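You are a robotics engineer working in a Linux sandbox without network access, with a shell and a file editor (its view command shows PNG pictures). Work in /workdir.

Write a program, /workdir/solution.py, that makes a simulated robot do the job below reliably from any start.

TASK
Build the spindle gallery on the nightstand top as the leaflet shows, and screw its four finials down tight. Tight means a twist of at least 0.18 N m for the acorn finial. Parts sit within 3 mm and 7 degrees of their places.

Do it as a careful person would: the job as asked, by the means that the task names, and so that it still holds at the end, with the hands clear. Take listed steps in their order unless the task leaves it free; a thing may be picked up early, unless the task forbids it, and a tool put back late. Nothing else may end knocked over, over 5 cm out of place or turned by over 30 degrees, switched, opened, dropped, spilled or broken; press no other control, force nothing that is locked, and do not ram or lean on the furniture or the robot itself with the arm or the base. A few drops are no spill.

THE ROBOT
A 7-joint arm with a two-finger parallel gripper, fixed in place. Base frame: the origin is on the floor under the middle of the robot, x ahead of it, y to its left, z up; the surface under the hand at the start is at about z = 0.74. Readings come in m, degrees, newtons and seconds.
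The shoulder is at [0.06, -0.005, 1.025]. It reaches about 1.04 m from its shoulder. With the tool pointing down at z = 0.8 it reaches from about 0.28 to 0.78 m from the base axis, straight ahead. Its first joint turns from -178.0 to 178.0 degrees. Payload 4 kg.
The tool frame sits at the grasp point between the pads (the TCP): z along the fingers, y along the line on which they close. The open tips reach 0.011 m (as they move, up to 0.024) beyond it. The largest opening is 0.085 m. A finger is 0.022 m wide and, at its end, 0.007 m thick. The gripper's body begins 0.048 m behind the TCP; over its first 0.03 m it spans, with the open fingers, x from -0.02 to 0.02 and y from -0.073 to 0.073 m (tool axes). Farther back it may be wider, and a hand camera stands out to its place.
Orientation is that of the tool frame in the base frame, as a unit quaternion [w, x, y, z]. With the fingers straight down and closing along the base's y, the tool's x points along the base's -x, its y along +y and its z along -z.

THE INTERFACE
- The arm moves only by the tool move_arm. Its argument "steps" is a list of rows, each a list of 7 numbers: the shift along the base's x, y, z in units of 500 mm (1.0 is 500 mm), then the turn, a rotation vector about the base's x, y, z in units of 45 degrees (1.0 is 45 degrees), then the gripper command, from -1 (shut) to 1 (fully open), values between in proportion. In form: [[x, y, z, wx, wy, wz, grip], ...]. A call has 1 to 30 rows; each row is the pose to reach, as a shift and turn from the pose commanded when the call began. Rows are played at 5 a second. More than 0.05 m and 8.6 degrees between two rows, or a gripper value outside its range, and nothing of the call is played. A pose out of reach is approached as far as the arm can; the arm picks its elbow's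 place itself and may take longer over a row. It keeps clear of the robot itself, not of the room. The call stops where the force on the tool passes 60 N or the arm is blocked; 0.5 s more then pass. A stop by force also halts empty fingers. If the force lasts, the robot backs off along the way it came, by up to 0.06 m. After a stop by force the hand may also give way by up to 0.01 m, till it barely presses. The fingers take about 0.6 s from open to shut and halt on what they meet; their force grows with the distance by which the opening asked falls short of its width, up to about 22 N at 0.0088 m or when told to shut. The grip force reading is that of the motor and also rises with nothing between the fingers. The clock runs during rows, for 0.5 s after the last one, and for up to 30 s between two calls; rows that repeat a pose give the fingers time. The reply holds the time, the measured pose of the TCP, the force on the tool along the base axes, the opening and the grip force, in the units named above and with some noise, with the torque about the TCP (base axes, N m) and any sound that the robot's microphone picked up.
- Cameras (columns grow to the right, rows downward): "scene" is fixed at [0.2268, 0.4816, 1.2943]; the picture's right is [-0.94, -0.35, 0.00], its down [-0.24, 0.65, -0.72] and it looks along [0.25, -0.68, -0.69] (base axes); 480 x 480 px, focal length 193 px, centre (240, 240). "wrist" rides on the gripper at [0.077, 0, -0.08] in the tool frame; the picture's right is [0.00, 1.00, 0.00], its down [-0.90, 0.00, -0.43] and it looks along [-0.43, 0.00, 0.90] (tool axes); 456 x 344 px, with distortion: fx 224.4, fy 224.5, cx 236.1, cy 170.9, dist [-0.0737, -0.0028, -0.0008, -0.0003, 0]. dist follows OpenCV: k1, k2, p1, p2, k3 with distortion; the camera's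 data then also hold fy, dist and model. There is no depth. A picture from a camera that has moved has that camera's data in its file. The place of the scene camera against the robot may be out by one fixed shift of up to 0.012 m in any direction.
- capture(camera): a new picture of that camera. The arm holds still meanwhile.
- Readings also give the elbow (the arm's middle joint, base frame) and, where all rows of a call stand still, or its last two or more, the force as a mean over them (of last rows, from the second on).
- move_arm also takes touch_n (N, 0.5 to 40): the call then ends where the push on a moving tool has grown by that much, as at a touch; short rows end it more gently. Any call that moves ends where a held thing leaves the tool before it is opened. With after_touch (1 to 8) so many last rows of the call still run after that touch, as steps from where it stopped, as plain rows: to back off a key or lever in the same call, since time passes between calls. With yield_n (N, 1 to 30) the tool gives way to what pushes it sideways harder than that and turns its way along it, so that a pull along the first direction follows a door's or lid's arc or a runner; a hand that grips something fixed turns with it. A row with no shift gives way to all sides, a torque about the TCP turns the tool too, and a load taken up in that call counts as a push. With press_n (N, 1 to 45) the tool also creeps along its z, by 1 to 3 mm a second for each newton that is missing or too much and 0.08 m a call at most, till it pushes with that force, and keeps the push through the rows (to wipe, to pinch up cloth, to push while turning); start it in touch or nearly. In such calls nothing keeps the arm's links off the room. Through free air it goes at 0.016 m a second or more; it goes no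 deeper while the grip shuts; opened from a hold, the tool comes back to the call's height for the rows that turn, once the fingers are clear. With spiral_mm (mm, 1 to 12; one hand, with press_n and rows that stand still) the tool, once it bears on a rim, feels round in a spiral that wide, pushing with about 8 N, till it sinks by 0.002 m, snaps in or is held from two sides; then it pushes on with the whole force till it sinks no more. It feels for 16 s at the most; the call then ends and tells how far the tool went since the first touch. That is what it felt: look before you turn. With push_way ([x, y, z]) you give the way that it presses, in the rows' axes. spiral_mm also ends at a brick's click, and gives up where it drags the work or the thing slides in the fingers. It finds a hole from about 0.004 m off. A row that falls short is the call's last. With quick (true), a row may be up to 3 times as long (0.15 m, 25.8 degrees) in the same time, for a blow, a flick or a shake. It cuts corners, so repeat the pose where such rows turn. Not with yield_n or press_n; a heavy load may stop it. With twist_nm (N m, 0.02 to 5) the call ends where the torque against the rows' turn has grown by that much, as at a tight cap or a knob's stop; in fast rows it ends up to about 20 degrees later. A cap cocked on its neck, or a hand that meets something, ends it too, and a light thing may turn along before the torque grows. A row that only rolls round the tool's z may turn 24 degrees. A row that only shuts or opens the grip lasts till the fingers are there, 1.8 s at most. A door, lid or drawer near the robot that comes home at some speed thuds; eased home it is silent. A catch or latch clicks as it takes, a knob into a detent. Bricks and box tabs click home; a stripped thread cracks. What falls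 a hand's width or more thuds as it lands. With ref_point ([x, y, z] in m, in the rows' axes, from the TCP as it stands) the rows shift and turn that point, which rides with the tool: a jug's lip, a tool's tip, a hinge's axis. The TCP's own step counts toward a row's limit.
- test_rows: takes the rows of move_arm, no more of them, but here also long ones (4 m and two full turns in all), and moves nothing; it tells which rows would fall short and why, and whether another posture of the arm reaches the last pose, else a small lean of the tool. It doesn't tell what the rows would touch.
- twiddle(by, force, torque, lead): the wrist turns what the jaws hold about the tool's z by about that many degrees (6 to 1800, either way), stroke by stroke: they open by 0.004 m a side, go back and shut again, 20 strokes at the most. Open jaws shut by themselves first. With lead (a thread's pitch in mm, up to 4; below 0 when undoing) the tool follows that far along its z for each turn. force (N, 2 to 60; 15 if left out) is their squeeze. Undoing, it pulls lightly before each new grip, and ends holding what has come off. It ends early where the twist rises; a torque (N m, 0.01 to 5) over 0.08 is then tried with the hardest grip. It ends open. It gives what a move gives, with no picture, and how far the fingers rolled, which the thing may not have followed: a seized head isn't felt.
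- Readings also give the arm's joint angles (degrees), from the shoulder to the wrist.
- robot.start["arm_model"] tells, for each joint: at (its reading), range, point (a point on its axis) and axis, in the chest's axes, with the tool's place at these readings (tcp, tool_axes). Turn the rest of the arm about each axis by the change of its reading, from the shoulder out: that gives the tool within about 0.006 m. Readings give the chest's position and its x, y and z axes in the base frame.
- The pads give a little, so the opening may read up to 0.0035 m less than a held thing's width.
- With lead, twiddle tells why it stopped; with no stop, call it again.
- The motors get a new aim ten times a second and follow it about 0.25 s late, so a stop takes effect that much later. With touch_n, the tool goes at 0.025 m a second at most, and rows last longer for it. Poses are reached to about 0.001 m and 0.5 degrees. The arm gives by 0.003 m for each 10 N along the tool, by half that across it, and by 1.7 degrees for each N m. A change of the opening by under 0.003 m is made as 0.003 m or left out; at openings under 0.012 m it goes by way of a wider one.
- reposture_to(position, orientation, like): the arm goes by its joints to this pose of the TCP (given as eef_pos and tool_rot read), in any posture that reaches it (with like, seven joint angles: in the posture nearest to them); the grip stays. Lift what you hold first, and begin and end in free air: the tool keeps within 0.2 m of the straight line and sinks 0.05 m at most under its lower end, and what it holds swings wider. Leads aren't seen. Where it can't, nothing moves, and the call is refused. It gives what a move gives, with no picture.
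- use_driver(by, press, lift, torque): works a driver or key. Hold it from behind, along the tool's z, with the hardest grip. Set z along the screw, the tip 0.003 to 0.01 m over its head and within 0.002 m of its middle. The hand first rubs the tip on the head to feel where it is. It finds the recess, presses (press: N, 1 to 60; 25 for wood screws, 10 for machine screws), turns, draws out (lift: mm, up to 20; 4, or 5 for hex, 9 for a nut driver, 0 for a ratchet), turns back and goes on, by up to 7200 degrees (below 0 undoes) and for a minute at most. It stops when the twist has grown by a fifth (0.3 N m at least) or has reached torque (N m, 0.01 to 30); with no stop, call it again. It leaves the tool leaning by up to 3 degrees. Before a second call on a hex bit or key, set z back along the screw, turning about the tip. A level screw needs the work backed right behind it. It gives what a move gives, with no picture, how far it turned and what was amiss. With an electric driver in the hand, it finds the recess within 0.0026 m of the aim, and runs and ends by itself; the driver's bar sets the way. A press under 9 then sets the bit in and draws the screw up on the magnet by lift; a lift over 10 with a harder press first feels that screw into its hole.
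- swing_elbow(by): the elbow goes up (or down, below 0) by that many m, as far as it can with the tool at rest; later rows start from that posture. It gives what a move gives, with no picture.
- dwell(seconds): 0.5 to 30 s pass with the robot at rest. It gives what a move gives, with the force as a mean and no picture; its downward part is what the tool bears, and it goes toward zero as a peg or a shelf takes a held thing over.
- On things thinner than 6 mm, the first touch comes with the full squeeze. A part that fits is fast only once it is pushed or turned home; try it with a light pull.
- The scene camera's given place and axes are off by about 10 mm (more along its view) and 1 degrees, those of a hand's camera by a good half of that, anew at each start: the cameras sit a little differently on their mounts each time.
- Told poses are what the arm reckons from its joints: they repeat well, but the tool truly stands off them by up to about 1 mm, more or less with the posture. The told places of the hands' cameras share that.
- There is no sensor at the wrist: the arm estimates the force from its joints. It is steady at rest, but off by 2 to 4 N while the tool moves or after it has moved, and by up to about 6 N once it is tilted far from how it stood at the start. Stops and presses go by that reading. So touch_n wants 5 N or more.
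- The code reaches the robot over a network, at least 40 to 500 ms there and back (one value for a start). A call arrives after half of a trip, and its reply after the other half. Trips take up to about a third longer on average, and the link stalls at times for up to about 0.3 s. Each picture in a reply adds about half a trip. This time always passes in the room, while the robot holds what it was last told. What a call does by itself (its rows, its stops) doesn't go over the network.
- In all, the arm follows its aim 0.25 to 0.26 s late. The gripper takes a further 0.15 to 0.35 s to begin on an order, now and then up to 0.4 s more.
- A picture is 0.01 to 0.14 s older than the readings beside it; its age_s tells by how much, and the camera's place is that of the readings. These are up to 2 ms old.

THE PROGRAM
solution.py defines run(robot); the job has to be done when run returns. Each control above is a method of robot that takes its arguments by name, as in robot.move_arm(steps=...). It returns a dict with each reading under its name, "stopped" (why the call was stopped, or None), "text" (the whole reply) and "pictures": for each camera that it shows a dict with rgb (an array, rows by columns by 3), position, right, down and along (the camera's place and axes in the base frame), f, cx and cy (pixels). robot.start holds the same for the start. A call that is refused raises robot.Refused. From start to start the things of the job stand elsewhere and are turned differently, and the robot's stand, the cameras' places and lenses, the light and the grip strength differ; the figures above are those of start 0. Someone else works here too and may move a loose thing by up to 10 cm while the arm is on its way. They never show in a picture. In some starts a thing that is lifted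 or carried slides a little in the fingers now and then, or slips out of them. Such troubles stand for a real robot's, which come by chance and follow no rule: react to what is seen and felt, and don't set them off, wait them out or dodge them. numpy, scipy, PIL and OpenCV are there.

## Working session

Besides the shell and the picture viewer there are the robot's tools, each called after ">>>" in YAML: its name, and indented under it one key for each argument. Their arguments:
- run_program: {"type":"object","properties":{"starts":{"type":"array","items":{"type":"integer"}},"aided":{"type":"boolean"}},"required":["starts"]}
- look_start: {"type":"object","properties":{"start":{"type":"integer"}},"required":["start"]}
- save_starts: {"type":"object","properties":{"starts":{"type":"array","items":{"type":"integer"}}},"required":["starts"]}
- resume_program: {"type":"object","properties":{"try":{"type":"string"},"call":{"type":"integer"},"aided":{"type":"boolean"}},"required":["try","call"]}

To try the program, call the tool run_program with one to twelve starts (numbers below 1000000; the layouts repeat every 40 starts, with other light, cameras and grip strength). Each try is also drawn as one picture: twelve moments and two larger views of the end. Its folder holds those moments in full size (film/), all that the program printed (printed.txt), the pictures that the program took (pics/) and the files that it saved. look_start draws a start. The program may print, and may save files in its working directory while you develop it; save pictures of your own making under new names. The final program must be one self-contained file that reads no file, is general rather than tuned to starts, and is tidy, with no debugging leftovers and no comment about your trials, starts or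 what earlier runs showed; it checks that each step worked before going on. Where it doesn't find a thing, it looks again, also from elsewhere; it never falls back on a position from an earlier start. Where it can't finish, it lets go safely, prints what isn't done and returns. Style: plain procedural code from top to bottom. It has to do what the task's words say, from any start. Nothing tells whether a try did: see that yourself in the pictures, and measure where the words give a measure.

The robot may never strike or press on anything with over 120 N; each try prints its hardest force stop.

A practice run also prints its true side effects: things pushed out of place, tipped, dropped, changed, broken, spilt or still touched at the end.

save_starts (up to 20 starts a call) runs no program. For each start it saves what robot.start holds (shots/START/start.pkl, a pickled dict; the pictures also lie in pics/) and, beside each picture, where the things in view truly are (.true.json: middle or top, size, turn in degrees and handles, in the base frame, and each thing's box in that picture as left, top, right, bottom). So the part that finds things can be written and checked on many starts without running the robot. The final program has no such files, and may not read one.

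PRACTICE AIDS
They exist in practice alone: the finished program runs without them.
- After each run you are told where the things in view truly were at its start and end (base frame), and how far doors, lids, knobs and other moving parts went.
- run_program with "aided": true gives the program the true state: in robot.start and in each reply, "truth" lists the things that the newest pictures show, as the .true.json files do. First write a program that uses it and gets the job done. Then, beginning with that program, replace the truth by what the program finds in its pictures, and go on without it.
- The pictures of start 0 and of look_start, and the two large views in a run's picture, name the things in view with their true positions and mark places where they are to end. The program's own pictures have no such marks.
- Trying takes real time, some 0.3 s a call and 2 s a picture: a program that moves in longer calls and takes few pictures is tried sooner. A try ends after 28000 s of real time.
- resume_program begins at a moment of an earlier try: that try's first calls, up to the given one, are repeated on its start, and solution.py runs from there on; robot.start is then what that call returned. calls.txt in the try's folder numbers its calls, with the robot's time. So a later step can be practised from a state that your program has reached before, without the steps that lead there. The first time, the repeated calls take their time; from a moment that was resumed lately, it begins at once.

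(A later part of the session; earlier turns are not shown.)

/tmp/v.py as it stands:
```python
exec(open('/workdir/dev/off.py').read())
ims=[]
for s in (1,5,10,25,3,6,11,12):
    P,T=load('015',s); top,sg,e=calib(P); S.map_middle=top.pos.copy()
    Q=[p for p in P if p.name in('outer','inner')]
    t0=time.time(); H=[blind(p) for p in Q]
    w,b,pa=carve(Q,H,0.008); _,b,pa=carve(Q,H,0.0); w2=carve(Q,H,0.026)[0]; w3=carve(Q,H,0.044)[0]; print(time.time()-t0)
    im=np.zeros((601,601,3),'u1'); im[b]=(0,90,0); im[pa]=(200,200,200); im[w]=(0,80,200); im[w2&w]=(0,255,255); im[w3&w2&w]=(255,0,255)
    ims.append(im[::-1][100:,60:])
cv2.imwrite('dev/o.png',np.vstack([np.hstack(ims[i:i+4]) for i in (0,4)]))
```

```bash
cd /workdir && cat src/40_steps*
```

```text
# ---------------------------------------------------------------- finding everything

def find_top():
    """Finds the nightstand top, and measures the camera's mount on its holes."""
    for turn in (20, 55, -15, 90, -50, 38, 3, 73, -85, 125, 20, 55):
        S.mount = np.zeros(6)
        travel(*pose_of([0.5, turn, S.bench + 0.33, 0, 30, 0]))
        wide = look()
        top, sightings = spot_top(wide), []
        for yaw, pitch in ((0, 25), (-75, 0), (-150, 0), (0, 0), (75, 0), (150, 0), (40, 15)) if top else ():
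            p, rot = view_pose(at(top, (0, 0), TOP_FACE), 0.26 if pitch else 0.24, azimuth(top.pos) + yaw, pitch, 10)
            if reachable(p, rot):
                travel(p, rot, max(p[2], S.bench + 0.185))
                pic = look()
                seen = sight_holes(pic, top)
                if seen:
                    sightings.append((pic, seen))
                    adjust_mount(sightings, top)
        if len(sightings) >= 4:
            seen = sight_holes(wide, top)
            error = adjust_mount(sightings + [(wide, seen)] * bool(seen), top)
        if len(sightings) >= 4 and error < 0.3:
            log("mount", S.mount * 1000, error, S.bench)
            learn_bench_tint([pic for pic, _ in sightings], top)
            S.top, S.home, S.map_middle = top, top.pos, top.pos
            return
    raise Trouble("the nightstand top was not found")


def close_views(target):
    """Pictures of a place from up to three sides."""
    pics, points = [], obstacles()
    for distance, (yaw, pitch) in product((0.2, 0.26), ((-80, -5), (80, -5), (0, 45), (0, 5), (-35, 30), (35, 30))):
        p, rot = view_pose(target, distance, azimuth(target) + yaw, pitch, 8)
        if len(pics) < 3 and reachable(p, rot) and room(p, rot, FULL_OPEN, points) > 0.02:
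            S.width = FULL_OPEN
            travel(p, rot)
            pics.append(look())
    return pics


def survey():
    """Looks the bench over; where parts are missing, again from other places and from closer."""
    S.width = S.width if S.held else FULL_OPEN
    for least, shift, outer, inner in ((0.45, 0, 0.52, 0.36), (0.33, 12, 0.58, 0.41), (0.22, -12, 0.46, 0.32)):
        side = azimuth(S.top.pos) + shift
        keys = [[outer, side + turn, S.bench + 0.33, 0, 32, 0] for turn in range(50, -76, -25)]
        keys += [[inner, side + turn, S.bench + 0.31, 0, 12, 0] for turn in range(-70, 36, 35)]
        pics = []
        for key in keys:
            travel(*pose_of(key), key[2])
            pics.append(look())
        map_bench(pics)
        if S.rack and S.leaflet:
            if shift and not S.held:
                pics += close_views(S.top.pos) + close_views(S.rack.pos)
            take_stock(pics, least)
            log("survey", {kind: missing(kind) for kind in COUNTS})
            if not any(missing(kind) for kind in COUNTS):
                return
    if not (S.rack and S.leaflet):
        raise Trouble("the rack or the leaflet was not found")


def inspect(stray):
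    """Looks at a stray part from close by. Returns it as it shows there."""
    S.loose = [other for other in S.loose if other is not stray]
    pics = close_views(middle(stray))
    score, part = best_posture(stray.kind, middle(stray), yaw_of(stray), [(pic, likeness(pic, stray.kind)) for pic in pics])
    log("inspect", part.kind, middle(part) * 1000, yaw_of(part), score, "lying" * bool(lies(part)), len(pics))
    if score < 0.22:
        S.misses.append(middle(stray))
        raise Trouble(f"a {part.kind} is not where it seemed to be")
    S.loose.append(part)
    part.stray = not orderly(part, pics)
    return part


def sight(part, pics, span=10, most=0.001):
    """Corrects a thing's place from pictures if it shows well there. Returns whether it did."""
    pos, rot, pic = part.pos, part.rot, pics[-1]
    quality, doubt = fit(part, pics, span)
    if part.kind in ("top", "rack") and quality > 0.6:
        holes = at(part, HOLES if part is S.top else RACK_HOLES, TOP_FACE)
        holes = holes[(sample(hidden(pic, part), project(pic, holes[None]), 1.0)[0] == 0) & (flat(holes - pic.tool_pos) < 0.11)]
        shifts = [found - hole for hole in holes for found in [dot(pic, hole, 0.004)] if found is not None]
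        if shifts:
            part.pos, doubt = part.pos + np.median(shifts, axis=0), 0.0
    log("sight", part.kind, quality, doubt * 1000, (part.pos - pos)[:2] * 1000, wrap(yaw_of(part) - heading(rot[:, 0])))
    if quality < 0.6 or doubt > most:
        part.pos, part.rot = pos, rot
        return False
    return True


def notch_side(rail):
    """Whether a short rail's notch is at its own +x end (1) or at the other (-1), seen from beside it."""
    evidence = 0.0
    for distance, pitch, above in ((0.23, -12, -4.5), (0.2, 40, 25.5), (0.28, -6, -4.5), (0.26, 30, 28), (0.26, -22, -4.5)):
        for yaw in (yaw_of(rail) + 90, yaw_of(rail) - 90):
            p, rot = view_pose(rail.pos, distance, yaw, pitch, above)
            if abs(evidence) < 0.12 and reachable(p, rot) and room(p, rot, FULL_OPEN, obstacles()) > 0.02:
                S.width = FULL_OPEN
                travel(p, rot)
                pic = look()
                if not sight(rail, [pic], 6, 0.002):
                    continue
                side = 0.011 * np.sign((camera(pic)[0] - rail.pos) @ rail.rot[:, 1])
                spots = [[at(rail, (end * x, side), z) for x in (0.067, 0.072, 0.077) for z in (0.002, 0.004)] for end in (1, -1)]
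                pixels = project(pic, np.array(spots))
                red = tints(pic, pixels)[0].mean(axis=1)
                log("notch", distance, pitch, red, sample(hidden(pic, rail), pixels, 1.0).max())
                if not sample(hidden(pic, rail), pixels, 1.0).any():
                    evidence += red[1] - red[0]
    if abs(evidence) < 0.05:
        raise Trouble("a short rail's notch is not to be seen")
    return np.sign(evidence)


# ---------------------------------------------------------------- handling

def hover(p, rot, low, high):
    """The highest pose within reach between these heights over p."""
    return next((p + up * UP for up in np.arange(high, low, -0.005) if reachable(p + up * UP, rot)), p + low * UP), rot


def sink(z, step=0.001, **options):
    """Moves straight up or down to a height. Returns whether it got there."""
    return glide(np.r_[S.aim[:2], z], step=step, **options)


def clasp(part, held, way):
    """Comes down over a part and grips it. For a lying part, the fingertips first feel for the ground."""
    p, rot = tool_for(held, part, way.spin, way.roll)
    settle(p + 0.035 * UP, rot)
    if not glide(p + 0.003 * lies(part) * UP, rot, 0.004, touch_n=7) and S.pos[2] > p[2] + 0.003:
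        log("blocked", (S.pos - p) * 1000, S.reply["stopped"], S.reply["wrist_force"], vars(way))
        sink(S.aim[2] + 0.04, 0.01)
        raise Trouble(f"something is in the way at a {part.kind}")
    if lies(part):
        rise = 0.001 - (finger_reach(girth(held)) - finger_reach(way.width)) * rot[2, 2]
        sink(p[2] - rise - 0.005, touch_n=6)
        log("ground", (S.pos - p + rise * UP) * 1000, S.reply["stopped"], S.reply["wrist_force"])
        p[2] = np.clip(S.pos[2] + rise, p[2] - 0.002, p[2] + 0.003)
    settle(p, rot)
    set_opening(0.0)
    S.loose, S.taken = [other for other in S.loose if other is not part], part
    log("gripped", part.kind, way.free, way.spin, way.roll, way.width, S.reply["opening"], (S.pos - p) * 1000, polar(p, rot), S.reply["clock"])
    if abs(S.reply["opening"] - girth(held) + 0.0005) > 0.003:
        let_go(way.width)
        S.misses.append(middle(part))
        raise Trouble(f"the grip missed a {part.kind}")
    S.held = held
    held.pos = held.pos + (p - S.pos) @ S.rot * [1, 0, 1]


def take(part, held, way):
    """Looks at a part from just above, grips it and lifts it."""
    S.width = way.width
    travel(*hover(*tool_for(held, part, way.spin, way.roll), 0.04, 0.075))
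    if not part.stray and not sight(S.rack if part.hole else part, [look()]):
        part.stray = not part.hole
        raise Trouble(f"a {part.kind} is not where it was")
    for other in S.loose:
        other.pos = racked(other.hole).pos if other.hole else other.pos
    clasp(part, held, way)
    if not lies(part):
        check_held(look())
    p = S.aim
    sink(p[2] + 0.012, 0.004)
    glide(*hover(p, S.aim_rot, 0.04, 0.075))


def check_held(pic):
    """Corrects where the held part sits in the fingers, from its hole."""
    part = carried(S.held, pic.tool_pos, pic.tool_rot)
    if part.kind in ("post", "long rail", "short rail"):
        toward = np.sign(S.held.rot[0, 0])
        hole = {"post": at(part, (0, 0), 0.05), "long rail": at(part, (toward * 0.135, 0), 0.008),
                "short rail": at(part, (toward * 0.072, 0), 0.016)}[part.kind]
        found = dot(pic, hole, 0.0033, 0.004, part.rot)
        log("in hand", None if found is None else (found - hole) @ pic.tool_rot * 1000, S.held.pos * 1000)
        if found is not None:
            S.held.pos = S.held.pos + (found - hole) @ pic.tool_rot * [1, part.kind == "post", 1]


def let_go(width):
    S.held = None
    set_opening(width)
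    glide(*hover(S.aim, S.aim_rot, 0.02, 0.05), step=0.008)


def put_down(place):
    """Sets the held part down on the bench or in the rack."""
    way = best_way(S.held, place, 0.02, obstacles())
    p, rot = tool_for(S.held, place, way.spin)
    travel(*hover(p, rot, 0.02, 0.035))
    if place.hole:
        sight(S.rack, [look()])
        place = racked(place.hole)
        feel_in("spindle", tool_for(S.held, place, way.spin)[0] - 0.002 * UP, rot)
    else:
        sink(p[2] + 0.008, 0.004, touch_n=7)
        sink(p[2] - 0.008, touch_n=5)
    log("put down", place.kind, place.hole, (S.pos - p) * 1000, polar(p, rot), way.free, S.reply["stopped"])
    let_go(way.width)
    move(place, (0.0, 0.0), way.spin)
    S.loose.append(place)


def set_aside(part, goal):
    """Moves a part to where it can be taken to its goal. A lying one is stood up, or first laid where that can be done.

    Returns whether there was a way.
    """
    S.loose, places = [other for other in S.loose if other is not part], stands(part, goal)
    if lies(part):
        upright = list(places)
        beds = list(islice(free_places(part, lying, sorted(range(-150, 181, 30), key=abs), 20), 120))
        handy = (bed for bed in beds if any(choose_grip(bed, place) for place in upright[:9]))
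        places = chain(upright, islice(handy, 8), beds[:12] * bool(over(S.top, middle(part))))
    for place in places:
        grip = choose_grip(part, place)
        if grip:
            take(part, *grip)
            put_down(place)
            return True
    S.loose.append(part)
    return False


def goal_of(step):
    kind, xy, yaw, height = step
    return thing(kind, at(S.top, xy), yaw_of(S.top) + yaw, height)


def fetch(step):
    """Picks up a part for a step. A stray part waits till last, unless it is on the top."""
    kind, goal = step[0], goal_of(step)
    for _ in range(6):
        parts = sorted((part for part in S.loose if part.kind == kind), key=lambda part: (part.stray, radius(part.pos)))
        if not parts:
            raise Trouble(f"no {kind} is to be found")
        parts = [part for part in parts if part.stray and over(S.top, middle(part))] or parts
        for part in (part for part in parts if not part.stray):
            if kind == "short rail" and notch_side(part) < 0:
                move(part, (0.0, 0.0), 180)
            grip = choose_grip(part, goal, STEEPEST[kind])
            if grip:
                return take(part, *grip)
        part = inspect(parts[0]) if parts[0].stray else parts[0]
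        if part is not parts[0] and not part.stray or set_aside(part, goal):
            continue
        others = [other for other in S.loose if other is not part and not other.hole and not other.stray]
        others = [other for other in others if flat(skin(other) - middle(part)).min() < 0.06]
        if not any(set_aside(other, goal_of(next(later for later in STEPS if later[0] == other.kind))) for other in others):
            break
    raise Trouble(f"no grip suits a {kind}")


# ---------------------------------------------------------------- building

PROBES = [(0.0, 0.0)] + [tuple(size * unit(a)[:2]) for size, count in ((0.0012, 6), (0.0023, 10)) for a in np.arange(count) * 360 / count]


def line_up(step):
    """Brings the held part over the top and measures the top from there. Returns the way down to the part's place."""
    kind, xy, entry = step[0], step[1], ENTRIES[step[0]]
    outward = yaw_of(S.top) + heading(np.sign(xy)) if xy in RODS else None
    way = best_way(S.held, goal_of(step), entry + 0.012, obstacles(), facing=outward)
    if way is None:
        raise Trouble(f"a {kind}'s place is out of reach")
    over, rot = hover(*tool_for(S.held, goal_of(step), way.spin), entry + 0.012, entry + 0.03)
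    eye = (over + rot @ CAMERA_PLACE - S.top.pos) @ S.top.rot
    inset = {"long rail": (0.003, 0.04), "short rail": (0.04, 0.003)}.get(kind, (0.002, 0.002))
    corner = at(S.top, np.sign(eye[:2]) * (np.array(BOXES["top"][:2]) / 2 - inset))
    views = [over, np.r_[(corner - rot @ CAMERA_PLACE)[:2], max(over[2], S.bench + 0.15)]]
    pics = []
    for view in views if kind == "spindle" else views[::-1]:
        if view is over or reachable(view, rot) and room(view, rot, S.reply["opening"], obstacles(), S.held) > 0.01:
            travel(view, rot)
            pics.append(look())
            if sight(S.top, pics, most=0.0006):
                check_held(pics[-1])
                glide(np.r_[over[:2], S.aim[2]], rot)
                return way
    raise Trouble("the nightstand top is not where it was")


def feel_in(kind, p, rot):
    """Feels for the rod or the hole round p until the held part goes on.

    The part may have slid down in the fingers, so where the way in is short, a touch well beside it tells the rim's height.
    """
    rim, drop = p[2] + ENTRIES[kind], 0.003 if kind == "finial" else 0.004
    for probe in [(0.0, 0.0), (0.0, 0.0065)] * (ENTRIES[kind] < 0.02) + PROBES:
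        settle(np.r_[p[:2] + spun(heading(rot[:, 1]) - 90)[:2, :2] @ probe, S.aim[2]], rot)
        sink(rim - (0.0095 if ENTRIES[kind] < 0.02 else 0.006), touch_n=6)
        log("probe", np.array(probe) * 1000, (S.pos - p - ENTRIES[kind] * UP) * 1000, S.reply["stopped"], S.reply["wrist_force"])
        if S.pos[2] < rim - drop:
            return
        rim = max(rim, S.pos[2])
        sink(max(rim + 0.003, S.pos[2] + 0.009), 0.005)
    raise Trouble(f"a {kind} does not go on")


def press_home(kind, p):
    """Slides the held part down its rods to the seat at p; where a rail catches, works it on with small shifts."""
    sink(p[2] + 0.008, 0.003, touch_n=8)
    middle = S.aim
    for shift in PROBES[:7:2] if kind in BOXES else PROBES[:1]:
        glide(np.r_[middle[:2] + 0.6 * np.array(shift), S.aim[2]])
        sink(p[2] - 0.007, touch_n=14 if kind in BOXES else 7)
        log("seated", (S.pos - p) * 1000, S.reply["stopped"], S.reply["wrist_force"])
        if S.pos[2] < p[2] + 0.0018:
            return
        sink(S.aim[2] + 0.002)


def too_high(goal):
    """Presses on a placed part with the fingertips. Returns how far it stands above its seat; below zero if it is not there."""
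    S.width = 0.012 if goal.kind == "post" else 0.0
    excesses = []
    for x in {"long rail": (-0.1, 0.1), "short rail": (-0.04, 0.04)}.get(goal.kind, (0.0,)):
        point = at(goal, (x, 0.0), cloud(goal)[:, 2].max() - goal.pos[2])
        for pitch in range(0, 41, 5):
            rot = orientation(azimuth(point), pitch)
            p = point - rot @ [-0.008 * (pitch > 0), 0.0, finger_reach(S.width) - 0.0012]
            if reachable(p + 0.04 * UP, rot):
                break
        travel(p + 0.04 * UP, rot, p[2] + 0.04)
        sink(p[2] + 0.008, 0.004, touch_n=8) and sink(p[2] - 0.008, touch_n=10 if goal.kind in BOXES else 6)
        excesses.append(S.pos[2] - p[2])
        log("height", excesses[-1] * 1000, S.reply["stopped"], S.reply["wrist_force"])
        sink(S.aim[2] + 0.02, 0.01)
    return max(excesses, key=abs)


def twist(by, force, torque):
    """Turns what stands between the fingers. Returns whether its twist rose to the torque."""
    note(S.robot.twiddle(by=by, force=force, torque=torque, lead=1.0))
    S.aim, S.aim_rot, S.width = S.pos, S.rot, S.reply["opening"]
    log("twiddle", by, torque, S.pos * 1000, S.reply["stopped"], S.reply["fingers rolled"], S.reply["strokes"])
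    return "torque" in (S.reply["stopped"] or "")


def screw_down(seat):
    """Turns the finial down its rod. Returns whether it is proved tight, by a twist that rises again within a few degrees.

    The fingers may slide on it before the highest torque, so the proof steps down toward the one that is asked.
    """
    S.held = None
    for _ in range(2):
        for by in (900, 900, 500):
            if twist(by, 15, 0.25):
                break
        for torque in (0.25, 0.23, 0.21, 0.2, 0.2, 0.19):
            settle(seat, S.aim_rot)
            if twist(45, 22, torque) and S.reply["fingers rolled"] < 20:
                return True
    return False


def draw_near():
    """Pulls the top closer by a rod's tip until the upright hand reaches all four."""
    for _ in range(6):
        tips = at(S.top, RODS, ROD_TIP)
        limit = math.sqrt(S.reach ** 2 - (tips[0, 2] + 0.045 + S.hand - S.shoulder[2]) ** 2)
        if radius(tips).max() < limit:
            return
        points = obstacles(S.top)
        others = np.vstack([cloud(part) if part.kind in PROFILES else skin(part) for part in [S.rack, S.leaflet, *S.loose]])
        others = others[flat(others - S.top.pos) < 0.26] * [1, 1, 0]
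        outline_box = np.array([((-0.155, -0.092, -1.0), (0.155, 0.092, 1.0))])
        least = min(gap((others - S.top.pos) @ S.top.rot, outline_box), 0.006) - 0.0005
        pulls = []
        for tip in tips[radius(tips) < limit]:
            arm = (tip - S.top.pos) * [1, 1, 0]
            for pull in (size * unit(way) for size in (0.008, 0.016, 0.024, 0.032) for way in range(0, 360, 15)):
                turn = np.cross(arm, pull)[2] / (0.096 ** 2 + arm @ arm)
                moved = thing("top", S.top.pos + pull - turn * np.cross(UP, arm), yaw_of(S.top) + math.degrees(turn))
                if flat(moved.pos - S.home) < 0.04 and gap((others - moved.pos) @ moved.rot, outline_box) > least:
                    excess = max(radius(at(moved, RODS)).max(), limit - 0.005)
                    pulls.append((excess + 0.15 * flat(moved.pos - S.home) + 0.02 * abs(turn), tip, pull, moved))
        if not pulls:
            break
        _, tip, pull, moved = min(pulls, key=lambda choice: choice[0])
        log("pull", radius(tips), limit, pull * 1000)
        yaw = min((heading(pull) + 90, heading(pull) - 90), key=lambda a: abs(wrap(a - azimuth(tip))))
        p, rot = tip + 0.018 * UP, orientation(yaw)
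        S.width = 0.022
        travel(*hover(p, rot, 0.02, 0.05))
        if glide(p, rot, 0.003, touch_n=6):
            set_opening(0.0)
            glide(p + pull, rot, 0.002, touch_n=25)
            log("pulled", (S.pos - p) * 1000, S.reply["stopped"], S.reply["wrist_force"], S.reply["opening"])
            S.top.pos, S.top.rot = moved.pos, moved.rot
        let_go(0.022)
        survey()
    raise Trouble("the far rods stay out of reach")


def fasten(step, way):
    """Brings the held part, which is on its rods or in its hole, down to its seat and lets it go."""
    p = tool_for(S.held, goal_of(step), way.spin)[0]
    if step[0] == "finial":
        if screw_down(np.r_[S.aim[:2], p[2]]):
            S.tight.append(step)
        return let_go(S.width)
    if step[0] != "spindle":
        press_home(step[0], p)
    let_go(way.width)


def put_in(step):
    """Puts the held part in its place. One that slips out right there is left for the check by touch."""
    try:
        way = line_up(step)
        feel_in(step[0], *tool_for(S.held, goal_of(step), way.spin))
        fasten(step, way)
    except Trouble as trouble:
        log("TROUBLE in put_in", trouble)
        if S.held or flat(S.pos - goal_of(step).pos) > 0.12:
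            raise
        sink(S.aim[2] + 0.03, 0.01)


def check(step):
    """Feels whether a part is in its seat. One that stands too high is gripped again and worked home."""
    for attempt in range(3):
        part = goal_of(step)
        excess = too_high(part)
        if excess < -0.003:
            raise Trouble(f"a {part.kind} is not in its place")
        if excess < 0.0025 and (part.kind != "finial" or step in S.tight or attempt):
            return
        part.pos[2] += max(excess, 0.0)
        grip = choose_grip(part, goal_of(step), STEEPEST[part.kind])
        if grip is None:
            break
        S.width = grip[1].width
        travel(*hover(*tool_for(grip[0], part, grip[1].spin, grip[1].roll), 0.04, 0.075))
        clasp(part, *grip)
        if part.kind == "finial":
            fasten(step, grip[1])
        else:
            sink(S.aim[2] + ENTRIES[part.kind] + 0.012, 0.003, touch_n=15)
            put_in(step)
    raise Trouble(f"a {step[0]} does not go down to its seat")


def recover(step, regrip):
    """Looks the bench over after a mishap. A spindle may have fallen back into its hole; a held part may need a new grip."""
    taken = S.taken
    if taken and taken.hole and not S.held and all(part.hole != taken.hole for part in S.loose) and abs(too_high(taken)) < 0.003:
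        S.loose.append(taken)
    survey()
    if S.held and regrip:
        for place in stands(thing(step[0], S.top.pos), goal_of(step)):
            if best_way(S.held, place, 0.02, obstacles()):
                return put_down(place)


def complete(step):
    """Does a step, and tries again after each mishap."""
    kind, xy, yaw, height = step
    for attempt in range(9):
        try:
            if attempt:
                recover(step, attempt % 2 == 0)
            if not S.held:
                if kind == "finial":
                    draw_near()
                fetch(step)
            put_in(step)
            check(step)
            S.built.append(thing(kind, xy, yaw, height - S.bench))
            S.taken = None
            return
        except Trouble as trouble:
            log("TROUBLE", trouble)
            print(f"Trouble: {trouble}.")
    raise Trouble(f"a {kind} could not be put in its place")


def withdraw():
    """Sets down what is still held, and takes the hand clear."""
    try:
        if S.held:
            kind = S.held.kind
            places = chain(*[free_places(thing(kind, S.top.pos), posture) for posture in ([thing] + [lying] * (kind in PROFILES))])
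            place = next((place for place in places if best_way(S.held, place, 0.02, obstacles())), None)
            if place:
                put_down(place)
        travel(*pose_of([0.4, azimuth(S.pos), S.bench + 0.33, 0, 0, 0]))
    except Trouble as trouble:
        print(f"Trouble: {trouble}.")


def run(robot):
    wake(robot)
    try:
        find_top()
        survey()
        for step in STEPS[len(S.built):]:
            log("STEP", step, S.reply["clock"])
            complete(step)
    except Trouble as trouble:
        print(f"Stopped: {trouble}.")
    withdraw()
    for number, step in enumerate(STEPS):
        if number >= len(S.built):
            print(f"Not done: the {step[0]} at {step[1]} on the top.")
        elif step[0] == "finial" and step not in S.tight:
            print(f"Not proved tight: the finial at {step[1]} on the top.")
```

```bash
cd /workdir && python3 dev/build.py && cat dev/wrap.py dev/slip.py dev/quick.py dev/s.sh && cat dev/off.py dev/t25.py && ls
```

```text
1530 lines


import pickle, time, traceback
np.set_printoptions(precision=2, suppress=True, linewidth=220)
_LINES, _PICS, _N = [], [], [0]
def _fmt(a):
    if isinstance(a, (float, np.floating)): return '%.3g' % a if abs(a) < 100 else '%.1f' % a
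    if isinstance(a, (list, tuple)): return '(' + ' '.join(_fmt(b) for b in a) + ')'
    return str(a).split('; the commanded')[0].replace('the force on the tool changed by as much as was asked','TOUCH')
def log(*a):
    _LINES.append('[c%d p%d] ' % (_N[0], len(_PICS) - 1) + ' '.join(_fmt(b) for b in a))
class _Robot:
    def __init__(self, robot): self.r = robot; self.start = robot.start; self.Refused = robot.Refused
    def __getattr__(self, name):
        def call(**k):
            r = getattr(self.r, name)(**k); _N[0] += 1
            if name == 'capture':
                raw = dict(r['pictures'][k['camera']]); ok, raw['png'] = cv2.imencode('.png', raw.pop('rgb'))
                import copy
                _PICS.append(dict(raw=raw, truth=r.get('truth'), opening=S.reply['opening'], call=_N[0], state=copy.deepcopy({n: v for n, v in vars(S).items() if n not in ('robot', 'reply', 'surface')}), surface=getattr(S, 'surface', None)))
            elif r.get('stopped') and 'touch_n' not in k and name != 'twiddle': log('STOP', r['stopped'])
            extra = [l for l in r.get('text', '').split('\n') if 'sound' in l or 'hear' in l or 'thud' in l or 'crack' in l or 'click' in l]
            if extra: log('SOUND', extra)
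            return r
        return call
def resume_state(run, index):
    global find_top, survey
    first = survey
    def find_top():
        global survey
        e = pickle.load(open('/workdir/runs/%s/pics.pkl' % run, 'rb'))[index]
        keep = {n: getattr(S, n) for n in ('pos', 'rot', 'aim', 'aim_rot')}
        vars(S).update(e['state']); vars(S).update(keep); S.surface = e['surface']; S.bias = np.zeros(3)
        if 'after_resume' in globals(): after_resume()
        look()
        def survey():
            global survey
            survey = first
_run = run
def run(robot):
    t0 = time.process_time()
    try:
        _run(_Robot(robot))
    except Exception:
        log(traceback.format_exc()); print(traceback.format_exc()[-600:])
    log('END', S.reply['clock'], 'cpu', time.process_time() - t0)
    open('log.txt', 'w').write('\n'.join(_LINES) + '\n')
    pickle.dump(_PICS, open('pics.pkl', 'wb'))
    print(len(S.built), 'built;', sum('TROUBLE' in l for l in _LINES), 'troubles;', _LINES[-1])

# practice only: opens the fingers for a moment during a carry, and logs the truth
import random
_SLIP = dict(rng=None, due=None, seen=None, count=0, rate={'post': 0.5, 'spindle': 0.35, 'long rail': 1.0, 'short rail': 0.5, 'finial': 0.5}, used=set())
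_NAME={'corner post':'post','turned spindle':'spindle','acorn finial':'finial','long rail':'long rail','short rail':'short rail'}
_play0 = _Robot.__getattr__
def _getattr(self, name):
    call = _play0(self, name)
    def move_arm(**k):
        D = _SLIP
        if D['rng'] is None: D['rng'] = random.Random(int(self.start['joint angles'][0] * 1000 + self.start['eef_pos'][0] * 1e6 + self.start['pictures']['scene']['rgb'].sum()))
        if S.held is not None and D['seen'] is not S.held:
            D['seen'], D['due'] = S.held, None
            if len(S.built) not in D['used'] and not any(missing(c) for c in COUNTS) and not any(q.stray for q in S.loose) and not S.taken.stray and D['rng'].random() < D['rate'][S.held.kind]:
                D['due'] = S.reply['clock'] + D['rng'].uniform(2.0, 6.5)
            D['used'].add(len(S.built))
        if S.held is not None and D['due'] and 'touch_n' not in k:
            rows = k['steps']; i = max(int((D['due'] - S.reply['clock']) * 5) - 2, 0)
            if i < len(rows):
                rows = rows[:i + 4]
                for r in rows[i:]: r[6] = 2 * (girth(S.held) + 0.012) / FULL_OPEN - 1
                r = call(steps=rows); D['due'] = None
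                r = call(steps=[[0, 0, 0, 0, 0, 0, -1]] * 2); r['stopped'] = 'the held thing left the tool'
                log('INJECT', S.held.kind, len(S.built))
                return r
        return call(**k)
    return move_arm if name == 'move_arm' else call
_Robot.__getattr__ = _getattr
_take_stock = take_stock
def take_stock(pics, least):
    _take_stock(pics, least)
    T = {}
    for e in _PICS[-len(pics):]:
        for t in e['truth'] or []:
            if t['name'] in _NAME: T[(t['name'], tuple(np.round(t['centre'], 3)))] = t
    for t in T.values():
        if not any(q.kind == _NAME[t['name']] and not q.stray and flat(middle(q) - t['centre']) < 0.004 for q in known()) or t['tilt'] > 5:
            log('truth', _NAME[t['name']], np.array(t['centre']) * 1000, t['yaw'], t['tilt'])

def screw_down(seat):
    S.held = None
    for by in (900, 900, 500):
        if twist(by, 15, 0.25): break
    return True
STEPS = STEPS[:18]
#!/bin/bash
# s.sh run pattern : grep in all logs of a run
for d in /workdir/runs/$1_start*; do echo "== ${d##*_}"; grep -E "$2" $d/log.txt | sed -E 's/stopped in row [0-9]+: //; s/the twist at the wrist rose to the torque asked for/TWIST/' | cut -c1-${3:-150}; done
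import pickle,glob,sys,time
for f in sorted(glob.glob('/workdir/src/[1-4]*.py')): exec(compile(open(f).read(),f,'exec'))
np.set_printoptions(precision=2,suppress=True,linewidth=220)
def load(run,s):
    L=pickle.load(open(f'/workdir/runs/{run}_start{s}/log.pkl','rb'))
    P=[]
    for l in L:
        if 'dist' in l[1]:
            p=picture(l[1],l[2]['opening']); p.name=l[0]; p.truth=l[3]; P.append(p)
    T={(t['name'],tuple(t['centre'])):t for l in L for t in l[3] or []}
    S.top=S.rack=S.leaflet=S.held=None; S.loose,S.built=[],[]; S.upper,S.fore,S.hand,S.reach=0.4208,0.3145,0.3095,0.7273; S.mount=np.zeros(6); S.bench=0.74; S.shoulder=np.array([0.06,0,1.025])
    return P,list(T.values())
def calib(P):
    top=next(t for t in (spot_top(p) for p in P if p.name=='outer') if t is not None)
    sg=[]
    for p in P:
        if p.name=='cal':
            seen=sight_holes(p,top)
            if seen: sg.append((p,seen)); e=adjust_mount(sg,top)
    learn_bench_tint([p for p,_ in sg],top)
    return top,sg,e
def log(*a): pass
_C={}
def pics_of(run):
    if run not in _C: _C[run]=pickle.load(open(glob.glob(f'/workdir/runs/{run}/pics.pkl')[0],'rb'))
    return _C[run]
def get(run,i,state=None):
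    import copy
    L=pics_of(run); e=L[i]; raw=dict(e['raw']); raw['rgb']=cv2.imdecode(raw['png'],1)
    vars(S).update(copy.deepcopy(L[i if state is None else state]['state'])); p=picture(raw,e['opening']); p.truth=e['truth']; return p
def draw(p,things=(),sc=2,gam=0.8,label=''):
    im=cv2.resize((255*(p.rgb[...,::-1]/255)**gam).astype('u1'),None,fx=sc,fy=sc,interpolation=cv2.INTER_CUBIC)
    for t in things:
        for u in project(p,outline(p,cloud(t))[0]): cv2.circle(im,tuple(int(round(v)) for v in np.clip((u+0.5)*sc-0.5,-9,9999)),1,(255,0,255),-1)
    cv2.putText(im,label,(3,14),0,0.5,(0,0,255),1)
    return im
def sheet(ims,nc,out='/workdir/dev/o.png'):
    H=max(i.shape[0] for i in ims);W=max(i.shape[1] for i in ims)
    ims=[cv2.copyMakeBorder(i,0,H-i.shape[0],0,W-i.shape[1],0) for i in ims]
    while len(ims)%nc: ims.append(ims[0]*0)
    cv2.imwrite(out,np.vstack([np.hstack(ims[i:i+nc]) for i in range(0,len(ims),nc)]))
exec(open('/workdir/dev/t20.py').read().split("if __name__")[0])
def scene(run,a,b,st=None):
    L=pics_of(run); pics=[get(run,i,st or b) for i in range(a,b+1)]; S.surface=L[b]['surface']; S.misses=[]
    for q in [S.top,S.rack,S.leaflet,*S.loose]: q.stray=getattr(q,'stray',False)
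    S.loose=[q for q in S.loose if not q.stray]
    return pics,truth_of(L[a:b+1])
if __name__=='__main__':
  for run,a,b in (('029_start31',63,72),('029_start31',73,88),('029_start31',145,154),('029_start31',155,170),('029_start31',168,170),('029_start31',117,119),('021_start15',44,62),('021_start15',60,62),('021_start16',42,60),('021_start17',45,63)):
    pics,T=scene(run,a,b); print(run,a,b)
    f=sorted(suspects('spindle',pics),key=lambda x:-x[0]); seen=[]
    for sc,q in f:
        if all(flat(middle(q)-m)>0.02 for m in seen) and len(seen)<4: seen.append(middle(q)); report('spindle',[(sc,q)],T)
dev
pics
runs
shots
solution.py
src
start0
```

>>> run_program:
  starts: [9,41,58,60]

```text
start 9: the program ran to its end; ended at 2205 s after 631 calls; force stops 0; side effects: none; picture: runs/030_start9/film.png
truly, at the start (base frame, m): nightstand top middle [0.479, 0.21, 0.787], turned -97.0 degrees; corner post middle [0.403, -0.32, 0.765], turned -31.0 degrees; corner post middle [0.355, -0.186, 0.765], turned 169.0 degrees; corner post middle [0.501, 0.015, 0.765], turned 99.0 degrees; corner post middle [0.372, -0.143, 0.765], turned 171.0 degrees; turned spindle middle [0.345, 0.43, 0.783], turned -90.0 degrees; turned spindle middle [0.39, 0.475, 0.783], turned -90.0 degrees; turned spindle middle [0.39, 0.43, 0.783], turned -90.0 degrees; turned spindle middle [0.435, 0.52, 0.783], turned -90.0 degrees; turned spindle middle [0.435, 0.475, 0.783], turned -90.0 degrees; turned spindle middle [0.435, 0.43, 0.783], turned -90.0 degrees; long rail middle [0.303, 0.242, 0.748], turned 101.0 degrees; short rail middle [0.353, 0.0, 0.748], turned -4.0 degrees; short rail middle [0.574, -0.123, 0.748], turned -14.0 degrees; acorn finial middle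 [0.619, -0.212, 0.755], turned -59.0 degrees; acorn finial middle [0.4, -0.213, 0.755], turned -75.0 degrees
truly, at the end (base frame, m): nightstand top middle [0.477, 0.209, 0.787], turned -98.0 degrees; corner post middle [0.387, 0.086, 0.783], turned -123.0 degrees; corner post middle [0.425, 0.353, 0.783], turned -168.0 degrees; turned spindle middle [0.519, 0.34, 0.783], turned -107.0 degrees; turned spindle middle [0.472, 0.347, 0.783], turned -97.0 degrees; long rail middle [0.549, 0.2, 0.816], turned 82.0 degrees; short rail middle [0.496, 0.344, 0.816], turned -8.0 degrees; short rail middle [0.459, 0.076, 0.816], turned -8.0 degrees; acorn finial middle [0.387, 0.086, 0.839], turned 119.0 degrees; acorn finial middle [0.53, 0.066, 0.839], turned -119.0 degrees; acorn finial middle [0.567, 0.333, 0.839], turned -20.0 degrees; acorn finial middle [0.424, 0.353, 0.839], turned 134.0 degrees; leaflet middle [0.751, 0.291, 0.873], turned -90.0 degrees
20 built; 0 troubles; [c631 p79] END 2204.9 cpu 29.5

start 41: the program ran to its end; ended at 1903 s after 614 calls; force stops 0; side effects: none; picture: runs/030_start41/film.png
truly, at the start (base frame, m): nightstand top middle [0.302, 0.55, 0.787], turned -40.0 degrees; corner post middle [0.456, 0.224, 0.765], turned -20.0 degrees; corner post middle [0.35, 0.26, 0.765], turned 54.0 degrees; corner post middle [0.486, 0.289, 0.765], turned 31.0 degrees; corner post middle [0.592, 0.184, 0.765], turned -163.0 degrees; turned spindle middle [0.018, 0.682, 0.783], turned -45.0 degrees; turned spindle middle [0.049, 0.651, 0.783], turned -45.0 degrees; turned spindle middle [0.081, 0.619, 0.783], turned -45.0 degrees; turned spindle middle [0.049, 0.714, 0.783], turned -45.0 degrees; turned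 spindle middle [0.081, 0.682, 0.783], turned -45.0 degrees; turned spindle middle [0.113, 0.651, 0.783], turned -45.0 degrees; turned spindle middle [0.081, 0.746, 0.783], turned -45.0 degrees; turned spindle middle [0.113, 0.714, 0.783], turned -45.0 degrees; turned spindle middle [0.145, 0.682, 0.783], turned -45.0 degrees; long rail middle [0.233, 0.407, 0.748], turned -41.0 degrees; short rail middle [0.561, 0.413, 0.748], turned -155.0 degrees
truly, at the end (base frame, m): nightstand top middle [0.299, 0.538, 0.787], turned -36.0 degrees; corner post middle [0.232, 0.675, 0.783], turned 104.0 degrees; corner post middle [0.147, 0.558, 0.783], turned -179.0 degrees; turned spindle middle [0.414, 0.544, 0.783], turned -31.0 degrees; turned spindle middle [0.305, 0.623, 0.783], turned -42.0 degrees; turned spindle middle [0.268, 0.649, 0.783], turned -31.0 degrees; turned spindle middle [0.175, 0.597, 0.783], turned -51.0 degrees; turned spindle middle [0.378, 0.57, 0.783], turned -41.0 degrees; turned spindle middle [0.341, 0.596, 0.783], turned -41.0 degrees; turned spindle middle [0.203, 0.637, 0.783], turned -51.0 degrees; long rail middle [0.341, 0.597, 0.816], turned -36.0 degrees; short rail middle [0.19, 0.617, 0.816], turned 54.0 degrees; short rail middle [0.409, 0.459, 0.816], turned 55.0 degrees; acorn finial middle [0.451, 0.517, 0.839], turned 24.0 degrees; acorn finial middle [0.232, 0.675, 0.839], turned -177.0 degrees; acorn finial middle [0.148, 0.558, 0.839], turned -14.0 degrees
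20 built; 0 troubles; [c614 p90] END 1903.3 cpu 31.1

start 58: the program ran to its end; ended at 1042 s after 613 calls; force stops 0; side effects: none; picture: runs/030_start58/film.png
truly, at the start (base frame, m): nightstand top middle [0.405, 0.475, 0.787], turned -58.0 degrees; corner post middle [0.6, 0.122, 0.765], turned 85.0 degrees; corner post middle [0.638, 0.066, 0.765], turned 48.0 degrees; corner post middle [0.567, 0.171, 0.765], turned 151.0 degrees; corner post middle [0.674, 0.348, 0.765], turned -80.0 degrees; turned spindle middle [0.088, 0.612, 0.783], turned -45.0 degrees; turned spindle middle [0.12, 0.58, 0.783], turned -45.0 degrees; turned spindle middle [0.152, 0.548, 0.783], turned -45.0 degrees; turned spindle middle [0.12, 0.643, 0.783], turned -45.0 degrees; turned spindle middle [0.152, 0.612, 0.783], turned -45.0 degrees; turned spindle middle [0.184, 0.58, 0.783], turned -45.0 degrees; turned spindle middle [0.152, 0.675, 0.783], turned -45.0 degrees; turned spindle middle [0.184, 0.643, 0.783], turned -45.0 degrees; turned spindle middle [0.216, 0.612, 0.783], turned -45.0 degrees; long rail middle [0.267, 0.397, 0.748], turned -45.0 degrees; short rail middle [0.518, 0.261, 0.748], turned 65.0 degrees
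truly, at the end (base frame, m): nightstand top middle [0.405, 0.474, 0.787], turned -58.0 degrees; corner post middle [0.538, 0.399, 0.783], turned 52.0 degrees; corner post middle [0.272, 0.55, 0.783], turned -160.0 degrees; corner post middle [0.394, 0.627, 0.783], turned -149.0 degrees; corner post middle [0.417, 0.321, 0.783], turned 142.0 degrees; turned spindle middle [0.49, 0.475, 0.783], turned -63.0 degrees; turned spindle middle [0.442, 0.551, 0.783], turned -63.0 degrees; turned spindle middle [0.418, 0.589, 0.783], turned -52.0 degrees; turned spindle middle [0.514, 0.437, 0.783], turned -52.0 degrees; turned spindle middle [0.466, 0.513, 0.783], turned -62.0 degrees; turned spindle middle [0.457, 0.347, 0.783], turned -83.0 degrees; turned spindle middle [0.498, 0.373, 0.783], turned -92.0 degrees; long rail middle [0.466, 0.513, 0.816], turned -58.0 degrees; short rail middle [0.333, 0.588, 0.816], turned 32.0 degrees; short rail middle [0.634, 0.319, 0.748], turned 132.0 degrees; acorn finial middle [0.662, 0.002, 0.755], turned -125.0 degrees
Trouble: a short rail's notch is not to be seen.
Trouble: a short rail's notch is not to be seen.
Trouble: a short rail's notch is not to be seen.
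Trouble: a short rail's notch is not to be seen.
Trouble: a short rail's notch is not to be seen.
Trouble: a short rail's notch is not to be seen.
Trouble: a short rail's notch is not to be seen.
Trouble: a short rail's notch is not to be seen.
Trouble: a short rail's notch is not to be seen.
Stopped: a short rail could not be put in its place.
Not done: the short rail at (0.135, 0.0) on the top.
Not done: the finial at (-0.135, 0.072) on the top.
Not done: the finial at (0.135, 0.072) on the top.
Not done: the finial at (-0.135, -0.072) on the top.
Not done: the finial at (0.135, -0.072) on the top.
15 built; 9 troubles; [c613 p143] END 1041.7 cpu 45.2

start 60: the program ran to its end; ended at 1936 s after 588 calls; force stops 0; side effects: none; picture: runs/030_start60/film.png
truly, at the start (base frame, m): nightstand top middle [0.482, 0.125, 0.787], turned -80.0 degrees; corner post middle [0.535, -0.138, 0.765], turned 9.0 degrees; corner post middle [0.408, -0.332, 0.765], turned -92.0 degrees; corner post middle [0.354, -0.253, 0.765], turned 149.0 degrees; corner post middle [0.294, -0.209, 0.765], turned -172.0 degrees; turned spindle middle [0.345, 0.42, 0.783], turned -90.0 degrees; turned spindle middle [0.345, 0.375, 0.783], turned -90.0 degrees; turned spindle middle [0.345, 0.33, 0.783], turned -90.0 degrees; turned spindle middle [0.39, 0.42, 0.783], turned -90.0 degrees; turned spindle middle [0.39, 0.375, 0.783], turned -90.0 degrees; turned spindle middle [0.39, 0.33, 0.783], turned -90.0 degrees; turned spindle middle [0.435, 0.42, 0.783], turned -90.0 degrees; turned spindle middle [0.435, 0.375, 0.783], turned -90.0 degrees; turned spindle middle [0.435, 0.33, 0.783], turned -90.0 degrees; long rail middle [0.321, 0.095, 0.748],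 turned -97.0 degrees; short rail middle [0.382, -0.106, 0.748], turned 0.0 degrees
truly, at the end (base frame, m): nightstand top middle [0.481, 0.126, 0.787], turned -81.0 degrees; corner post middle [0.431, -0.019, 0.783], turned -110.0 degrees; corner post middle [0.388, 0.249, 0.783], turned 91.0 degrees; corner post middle [0.531, 0.272, 0.783], turned -76.0 degrees; turned spindle middle [0.483, 0.264, 0.783], turned -110.0 degrees; turned spindle middle [0.436, 0.256, 0.783], turned -102.0 degrees; long rail middle [0.552, 0.138, 0.816], turned -81.0 degrees; short rail middle [0.46, 0.26, 0.816], turned 9.0 degrees; short rail middle [0.502, -0.007, 0.816], turned 9.0 degrees; acorn finial middle [0.573, 0.005, 0.839], turned 65.0 degrees; acorn finial middle [0.431, -0.018, 0.839], turned 110.0 degrees; acorn finial middle [0.53, 0.271, 0.839], turned 93.0 degrees; acorn finial middle [0.388, 0.248, 0.839], turned 77.0 degrees; leaflet middle [0.728, 0.01, 0.873], turned -85.0 degrees
20 built; 0 troubles; [c588 p79] END 1935.8 cpu 29.1
```

```bash
cd /workdir && grep -nE "notch|TROUBLE|STEP.*short|sight short|survey|found" runs/030_start58/log.txt | head -60 | cut -c1-170; grep -E "twiddle" runs/030_start9/log.txt | sed -E 's/stopped in row [0-9]+: //; s/the twist at the wrist rose to the torque asked for/TWIST/' | cut -c1-140
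```

```text
3:[c38 p17] found long rail [265.88 399.03 740.03] 0.67  
4:[c38 p17] found short rail [633.73 320.58 740.03] 0.706  
5:[c38 p17] found short rail [518.02 263.54 740.03] 0.686  
6:[c38 p17] found post [600.31 124.21 765.03] 0.764  
7:[c38 p17] found post [638.54  68.17 765.03] 0.76  
8:[c38 p17] found post [566.15 173.51 765.03] 0.747  
9:[c38 p17] found finial [631.47 199.59 752.03] 0.734  
10:[c38 p17] found post [673.48 350.32 765.03] 0.708  
11:[c38 p17] found finial [663.77   3.64 752.03] 0.707  
12:[c38 p17] found finial [740.82 223.99 752.03] 0.707  
13:[c38 p17] found finial [801.58 151.72 752.03] 0.703  
14:[c38 p17] survey {'post': 0, 'spindle': 0, 'long rail': 0, 'short rail': 0, 'finial': 0}
116:[c420 p59] STEP (short rail (-0.135 0) 90 0.068) 755.3
117:[c422 p60] sight short rail 0.969 0.238 [ 0.14 -0.96] 0.0897
118:[c422 p60] notch 0.23 -12 [0.02 0.31] 0
119:[c424 p61] sight short rail 1 0.227 [-0.16 -0.38] -0.0865
128:[c452 p63] STEP (short rail (0.135 0) 90 0.068) 817.9
129:[c452 p63] TROUBLE a short rail's notch is not to be seen
131:[c472 p73] survey {'post': 0, 'spindle': 0, 'long rail': 0, 'short rail': 0, 'finial': 0}
132:[c472 p73] TROUBLE a short rail's notch is not to be seen
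134:[c492 p83] survey {'post': 0, 'spindle': 0, 'long rail': 0, 'short rail': 0, 'finial': 0}
135:[c492 p83] TROUBLE a short rail's notch is not to be seen
137:[c512 p93] survey {'post': 0, 'spindle': 0, 'long rail': 0, 'short rail': 0, 'finial': 0}
138:[c512 p93] TROUBLE a short rail's notch is not to be seen
140:[c532 p103] survey {'post': 0, 'spindle': 0, 'long rail': 0, 'short rail': 0, 'finial': 0}
141:[c532 p103] TROUBLE a short rail's notch is not to be seen
143:[c552 p113] survey {'post': 0, 'spindle': 0, 'long rail': 0, 'short rail': 0, 'finial': 0}
144:[c552 p113] TROUBLE a short rail's notch is not to be seen
146:[c572 p123] survey {'post': 0, 'spindle': 0, 'long rail': 0, 'short rail': 0, 'finial': 0}
147:[c572 p123] TROUBLE a short rail's notch is not to be seen
149:[c592 p133] survey {'post': 0, 'spindle': 0, 'long rail': 0, 'short rail': 0, 'finial': 0}
150:[c592 p133] TROUBLE a short rail's notch is not to be seen
152:[c612 p143] survey {'post': 0, 'spindle': 0, 'long rail': 0, 'short rail': 0, 'finial': 0}
153:[c612 p143] TROUBLE a short rail's notch is not to be seen
[c464 p70] twiddle 900 0.25 [566.09 334.93 854.56] None 900.0 6
[c465 p70] twiddle 900 0.25 [566.49 334.53 852.76] None 720.0 5
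[c466 p70] twiddle 500 0.25 [566.09 334.53 851.56] None 500.0 4
[c468 p70] twiddle 45 0.25 [566.09 334.63 851.96] None 45 2
[c473 p70] twiddle 45 0.23 [565.89 335.53 851.16] TWIST 1 2
[c500 p73] twiddle 900 0.25 [533.04  66.06 854.94] None 860.0 6
[c501 p73] twiddle 900 0.25 [533.14  65.86 853.74] None 720.0 5
[c502 p73] twiddle 500 0.25 [533.24  65.06 852.34] None 500.0 4
[c507 p73] twiddle 45 0.25 [532.94  65.16 852.34] None 45 2
[c512 p73] twiddle 45 0.23 [533.34  65.26 851.44] None 45 1
[c516 p73] twiddle 45 0.21 [533.44  66.36 851.44] None 45 1
[c519 p73] twiddle 45 0.2 [532.64  66.26 851.64] TWIST 1 2
[c544 p76] twiddle 900 0.25 [422.84 352.16 855.54] None 900.0 6
[c545 p76] twiddle 900 0.25 [423.24 351.96 853.44] None 870.0 6
[c546 p76] twiddle 500 0.25 [422.24 352.36 851.74] None 449.0 6
[c550 p76] twiddle 45 0.25 [423.94 351.66 851.84] None 45 2
[c555 p76] twiddle 45 0.23 [423.54 352.96 851.74] None 45 1
[c557 p76] twiddle 45 0.21 [423.14 351.86 851.04] TWIST 32 2
[c559 p76] twiddle 45 0.2 [424.14 352.16 850.84] None 45 1
[c561 p76] twiddle 45 0.2 [424.24 352.36 850.74] TWIST 32 2
[c563 p76] twiddle 45 0.19 [424.24 352.96 851.94] None 45 3
[c564 p76] twiddle 900 0.25 [422.64 351.96 850.84] None 660.0 7
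[c565 p76] twiddle 900 0.25 [422.24 352.16 851.44] TWIST 17 2
[c567 p76] twiddle 45 0.25 [423.74 352.56 851.74] None 45 1
[c571 p76] twiddle 45 0.23 [423.74 352.36 850.84] None 45 2
[c573 p76] twiddle 45 0.21 [424.24 352.46 851.04] None 45 1
[c575 p76] twiddle 45 0.2 [424.44 351.86 851.94] None 45 1
[c580 p76] twiddle 45 0.2 [426.04 352.76 852.14] TWIST 26 2
[c583 p76] twiddle 45 0.19 [424.54 351.66 851.24] TWIST 1 2
[c607 p79] twiddle 900 0.25 [389.5   84.96 855.65] None 900.0 6
[c608 p79] twiddle 900 0.25 [388.    84.76 853.75] None 900.0 6
[c609 p79] twiddle 500 0.25 [386.4   85.86 852.25] None 500.0 7
[c611 p79] twiddle 45 0.25 [389.3   84.96 851.55] None 45 1
[c615 p79] twiddle 45 0.23 [390.3   84.86 852.05] None 45 1
[c617 p79] twiddle 45 0.21 [390.    84.26 851.25] None 45 2
[c621 p79] twiddle 45 0.2 [389.5   85.16 851.95] TWIST 28 2
[c623 p79] twiddle 45 0.2 [389.8   85.46 850.85] TWIST 2 2
```

```bash
cd /workdir && for s in 41 60; do echo == $s; grep -E "twiddle" runs/030_start$s/log.txt | sed -E 's/stopped in row [0-9]+: //; s/the twist at the wrist rose to the torque asked for/TWIST/' | cut -c1-140; done; cat dev/v.py; ls runs/030_start9
```

```text
== 41
[c496 p81] twiddle 900 0.25 [232.16 676.95 855.31] None 890.0 6
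[c497 p81] twiddle 900 0.25 [231.96 676.75 853.01] None 900.0 6
[c498 p81] twiddle 500 0.25 [231.26 676.45 852.51] TWIST 370.0 5
[c500 p81] twiddle 45 0.25 [231.46 676.45 850.91] TWIST 2 2
[c522 p84] twiddle 900 0.25 [451.75 519.54 854.2 ] None 840.0 6
[c523 p84] twiddle 900 0.25 [452.05 519.54 852.8 ] None 720.0 5
[c524 p84] twiddle 500 0.25 [451.55 519.54 851.8 ] None 500.0 4
[c529 p84] twiddle 45 0.25 [451.15 519.24 851.5 ] None 45 2
[c532 p84] twiddle 45 0.23 [450.55 519.74 851.5 ] None 45 1
[c534 p84] twiddle 45 0.21 [451.05 519.94 851.3 ] TWIST 20 2
[c536 p84] twiddle 45 0.2 [451.15 519.84 851.3 ] TWIST 2 2
[c565 p87] twiddle 900 0.25 [147.99 558.95 854.81] None 900.0 6
[c566 p87] twiddle 900 0.25 [147.69 559.45 853.31] None 880.0 6
[c567 p87] twiddle 500 0.25 [147.69 559.25 851.91] TWIST 394.0 5
[c571 p87] twiddle 45 0.25 [147.69 560.45 851.31] TWIST 1 2
[c599 p90] twiddle 900 0.25 [367.37 402.36 853.88] None 900.0 6
[c600 p90] twiddle 900 0.25 [367.67 401.56 851.88] None 740.0 5
[c601 p90] twiddle 500 0.25 [367.37 401.56 851.38] None 500.0 4
[c604 p90] twiddle 45 0.25 [366.77 401.16 850.38] TWIST 34 2
[c606 p90] twiddle 45 0.23 [366.87 401.46 850.58] TWIST 2 2
== 60
[c480 p70] twiddle 900 0.25 [532.51 270.4  855.86] None 900.0 6
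[c481 p70] twiddle 900 0.25 [531.91 270.3  854.46] None 750.0 5
[c482 p70] twiddle 500 0.25 [531.61 270.6  853.16] None 500.0 4
[c484 p70] twiddle 45 0.25 [531.61 269.7  851.06] TWIST 33 2
[c486 p70] twiddle 45 0.23 [531.71 270.   851.26] TWIST 1 2
[c512 p73] twiddle 900 0.25 [576.7    3.95 854.86] None 880.0 6
[c513 p73] twiddle 900 0.25 [576.4    3.15 853.76] None 720.0 5
[c514 p73] twiddle 500 0.25 [576.     3.05 852.96] None 500.0 4
[c517 p73] twiddle 45 0.25 [575.9    3.25 850.66] None 45 2
[c519 p73] twiddle 45 0.23 [576.1    3.45 851.36] None 45 2
[c521 p73] twiddle 45 0.21 [576.3    4.05 850.66] TWIST 1 2
[c548 p76] twiddle 900 0.25 [389.88 247.15 855.45] None 900.0 6
[c549 p76] twiddle 900 0.25 [389.38 246.45 853.45] None 900.0 6
[c550 p76] twiddle 500 0.25 [387.88 246.45 854.55] TWIST 383.0 5
[c552 p76] twiddle 45 0.25 [390.68 246.05 851.65] TWIST 1 2
[c577 p79] twiddle 900 0.25 [432.59 -18.07 856.27] None 790.0 5
[c578 p79] twiddle 900 0.25 [431.29 -17.77 855.07] None 900.0 6
[c579 p79] twiddle 500 0.25 [430.49 -18.07 854.87] TWIST 464.0 5
[c581 p79] twiddle 45 0.25 [431.29 -18.97 850.97] TWIST 2 2
exec(open('/workdir/dev/off.py').read())
# v.py scale ncols run:i,j ...
ims=[]
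for a in sys.argv[3:]:
    run,idx=a.split(':')
    for i in idx.split(','):
        p=get(run,int(i)); ims.append(draw(p,(),float(sys.argv[1]),0.7,f'{run}:{i}'))
sheet(ims,int(sys.argv[2]))
calls.txt
film
film.png
log.txt
pics
pics.pkl
printed.txt
solution.py
```

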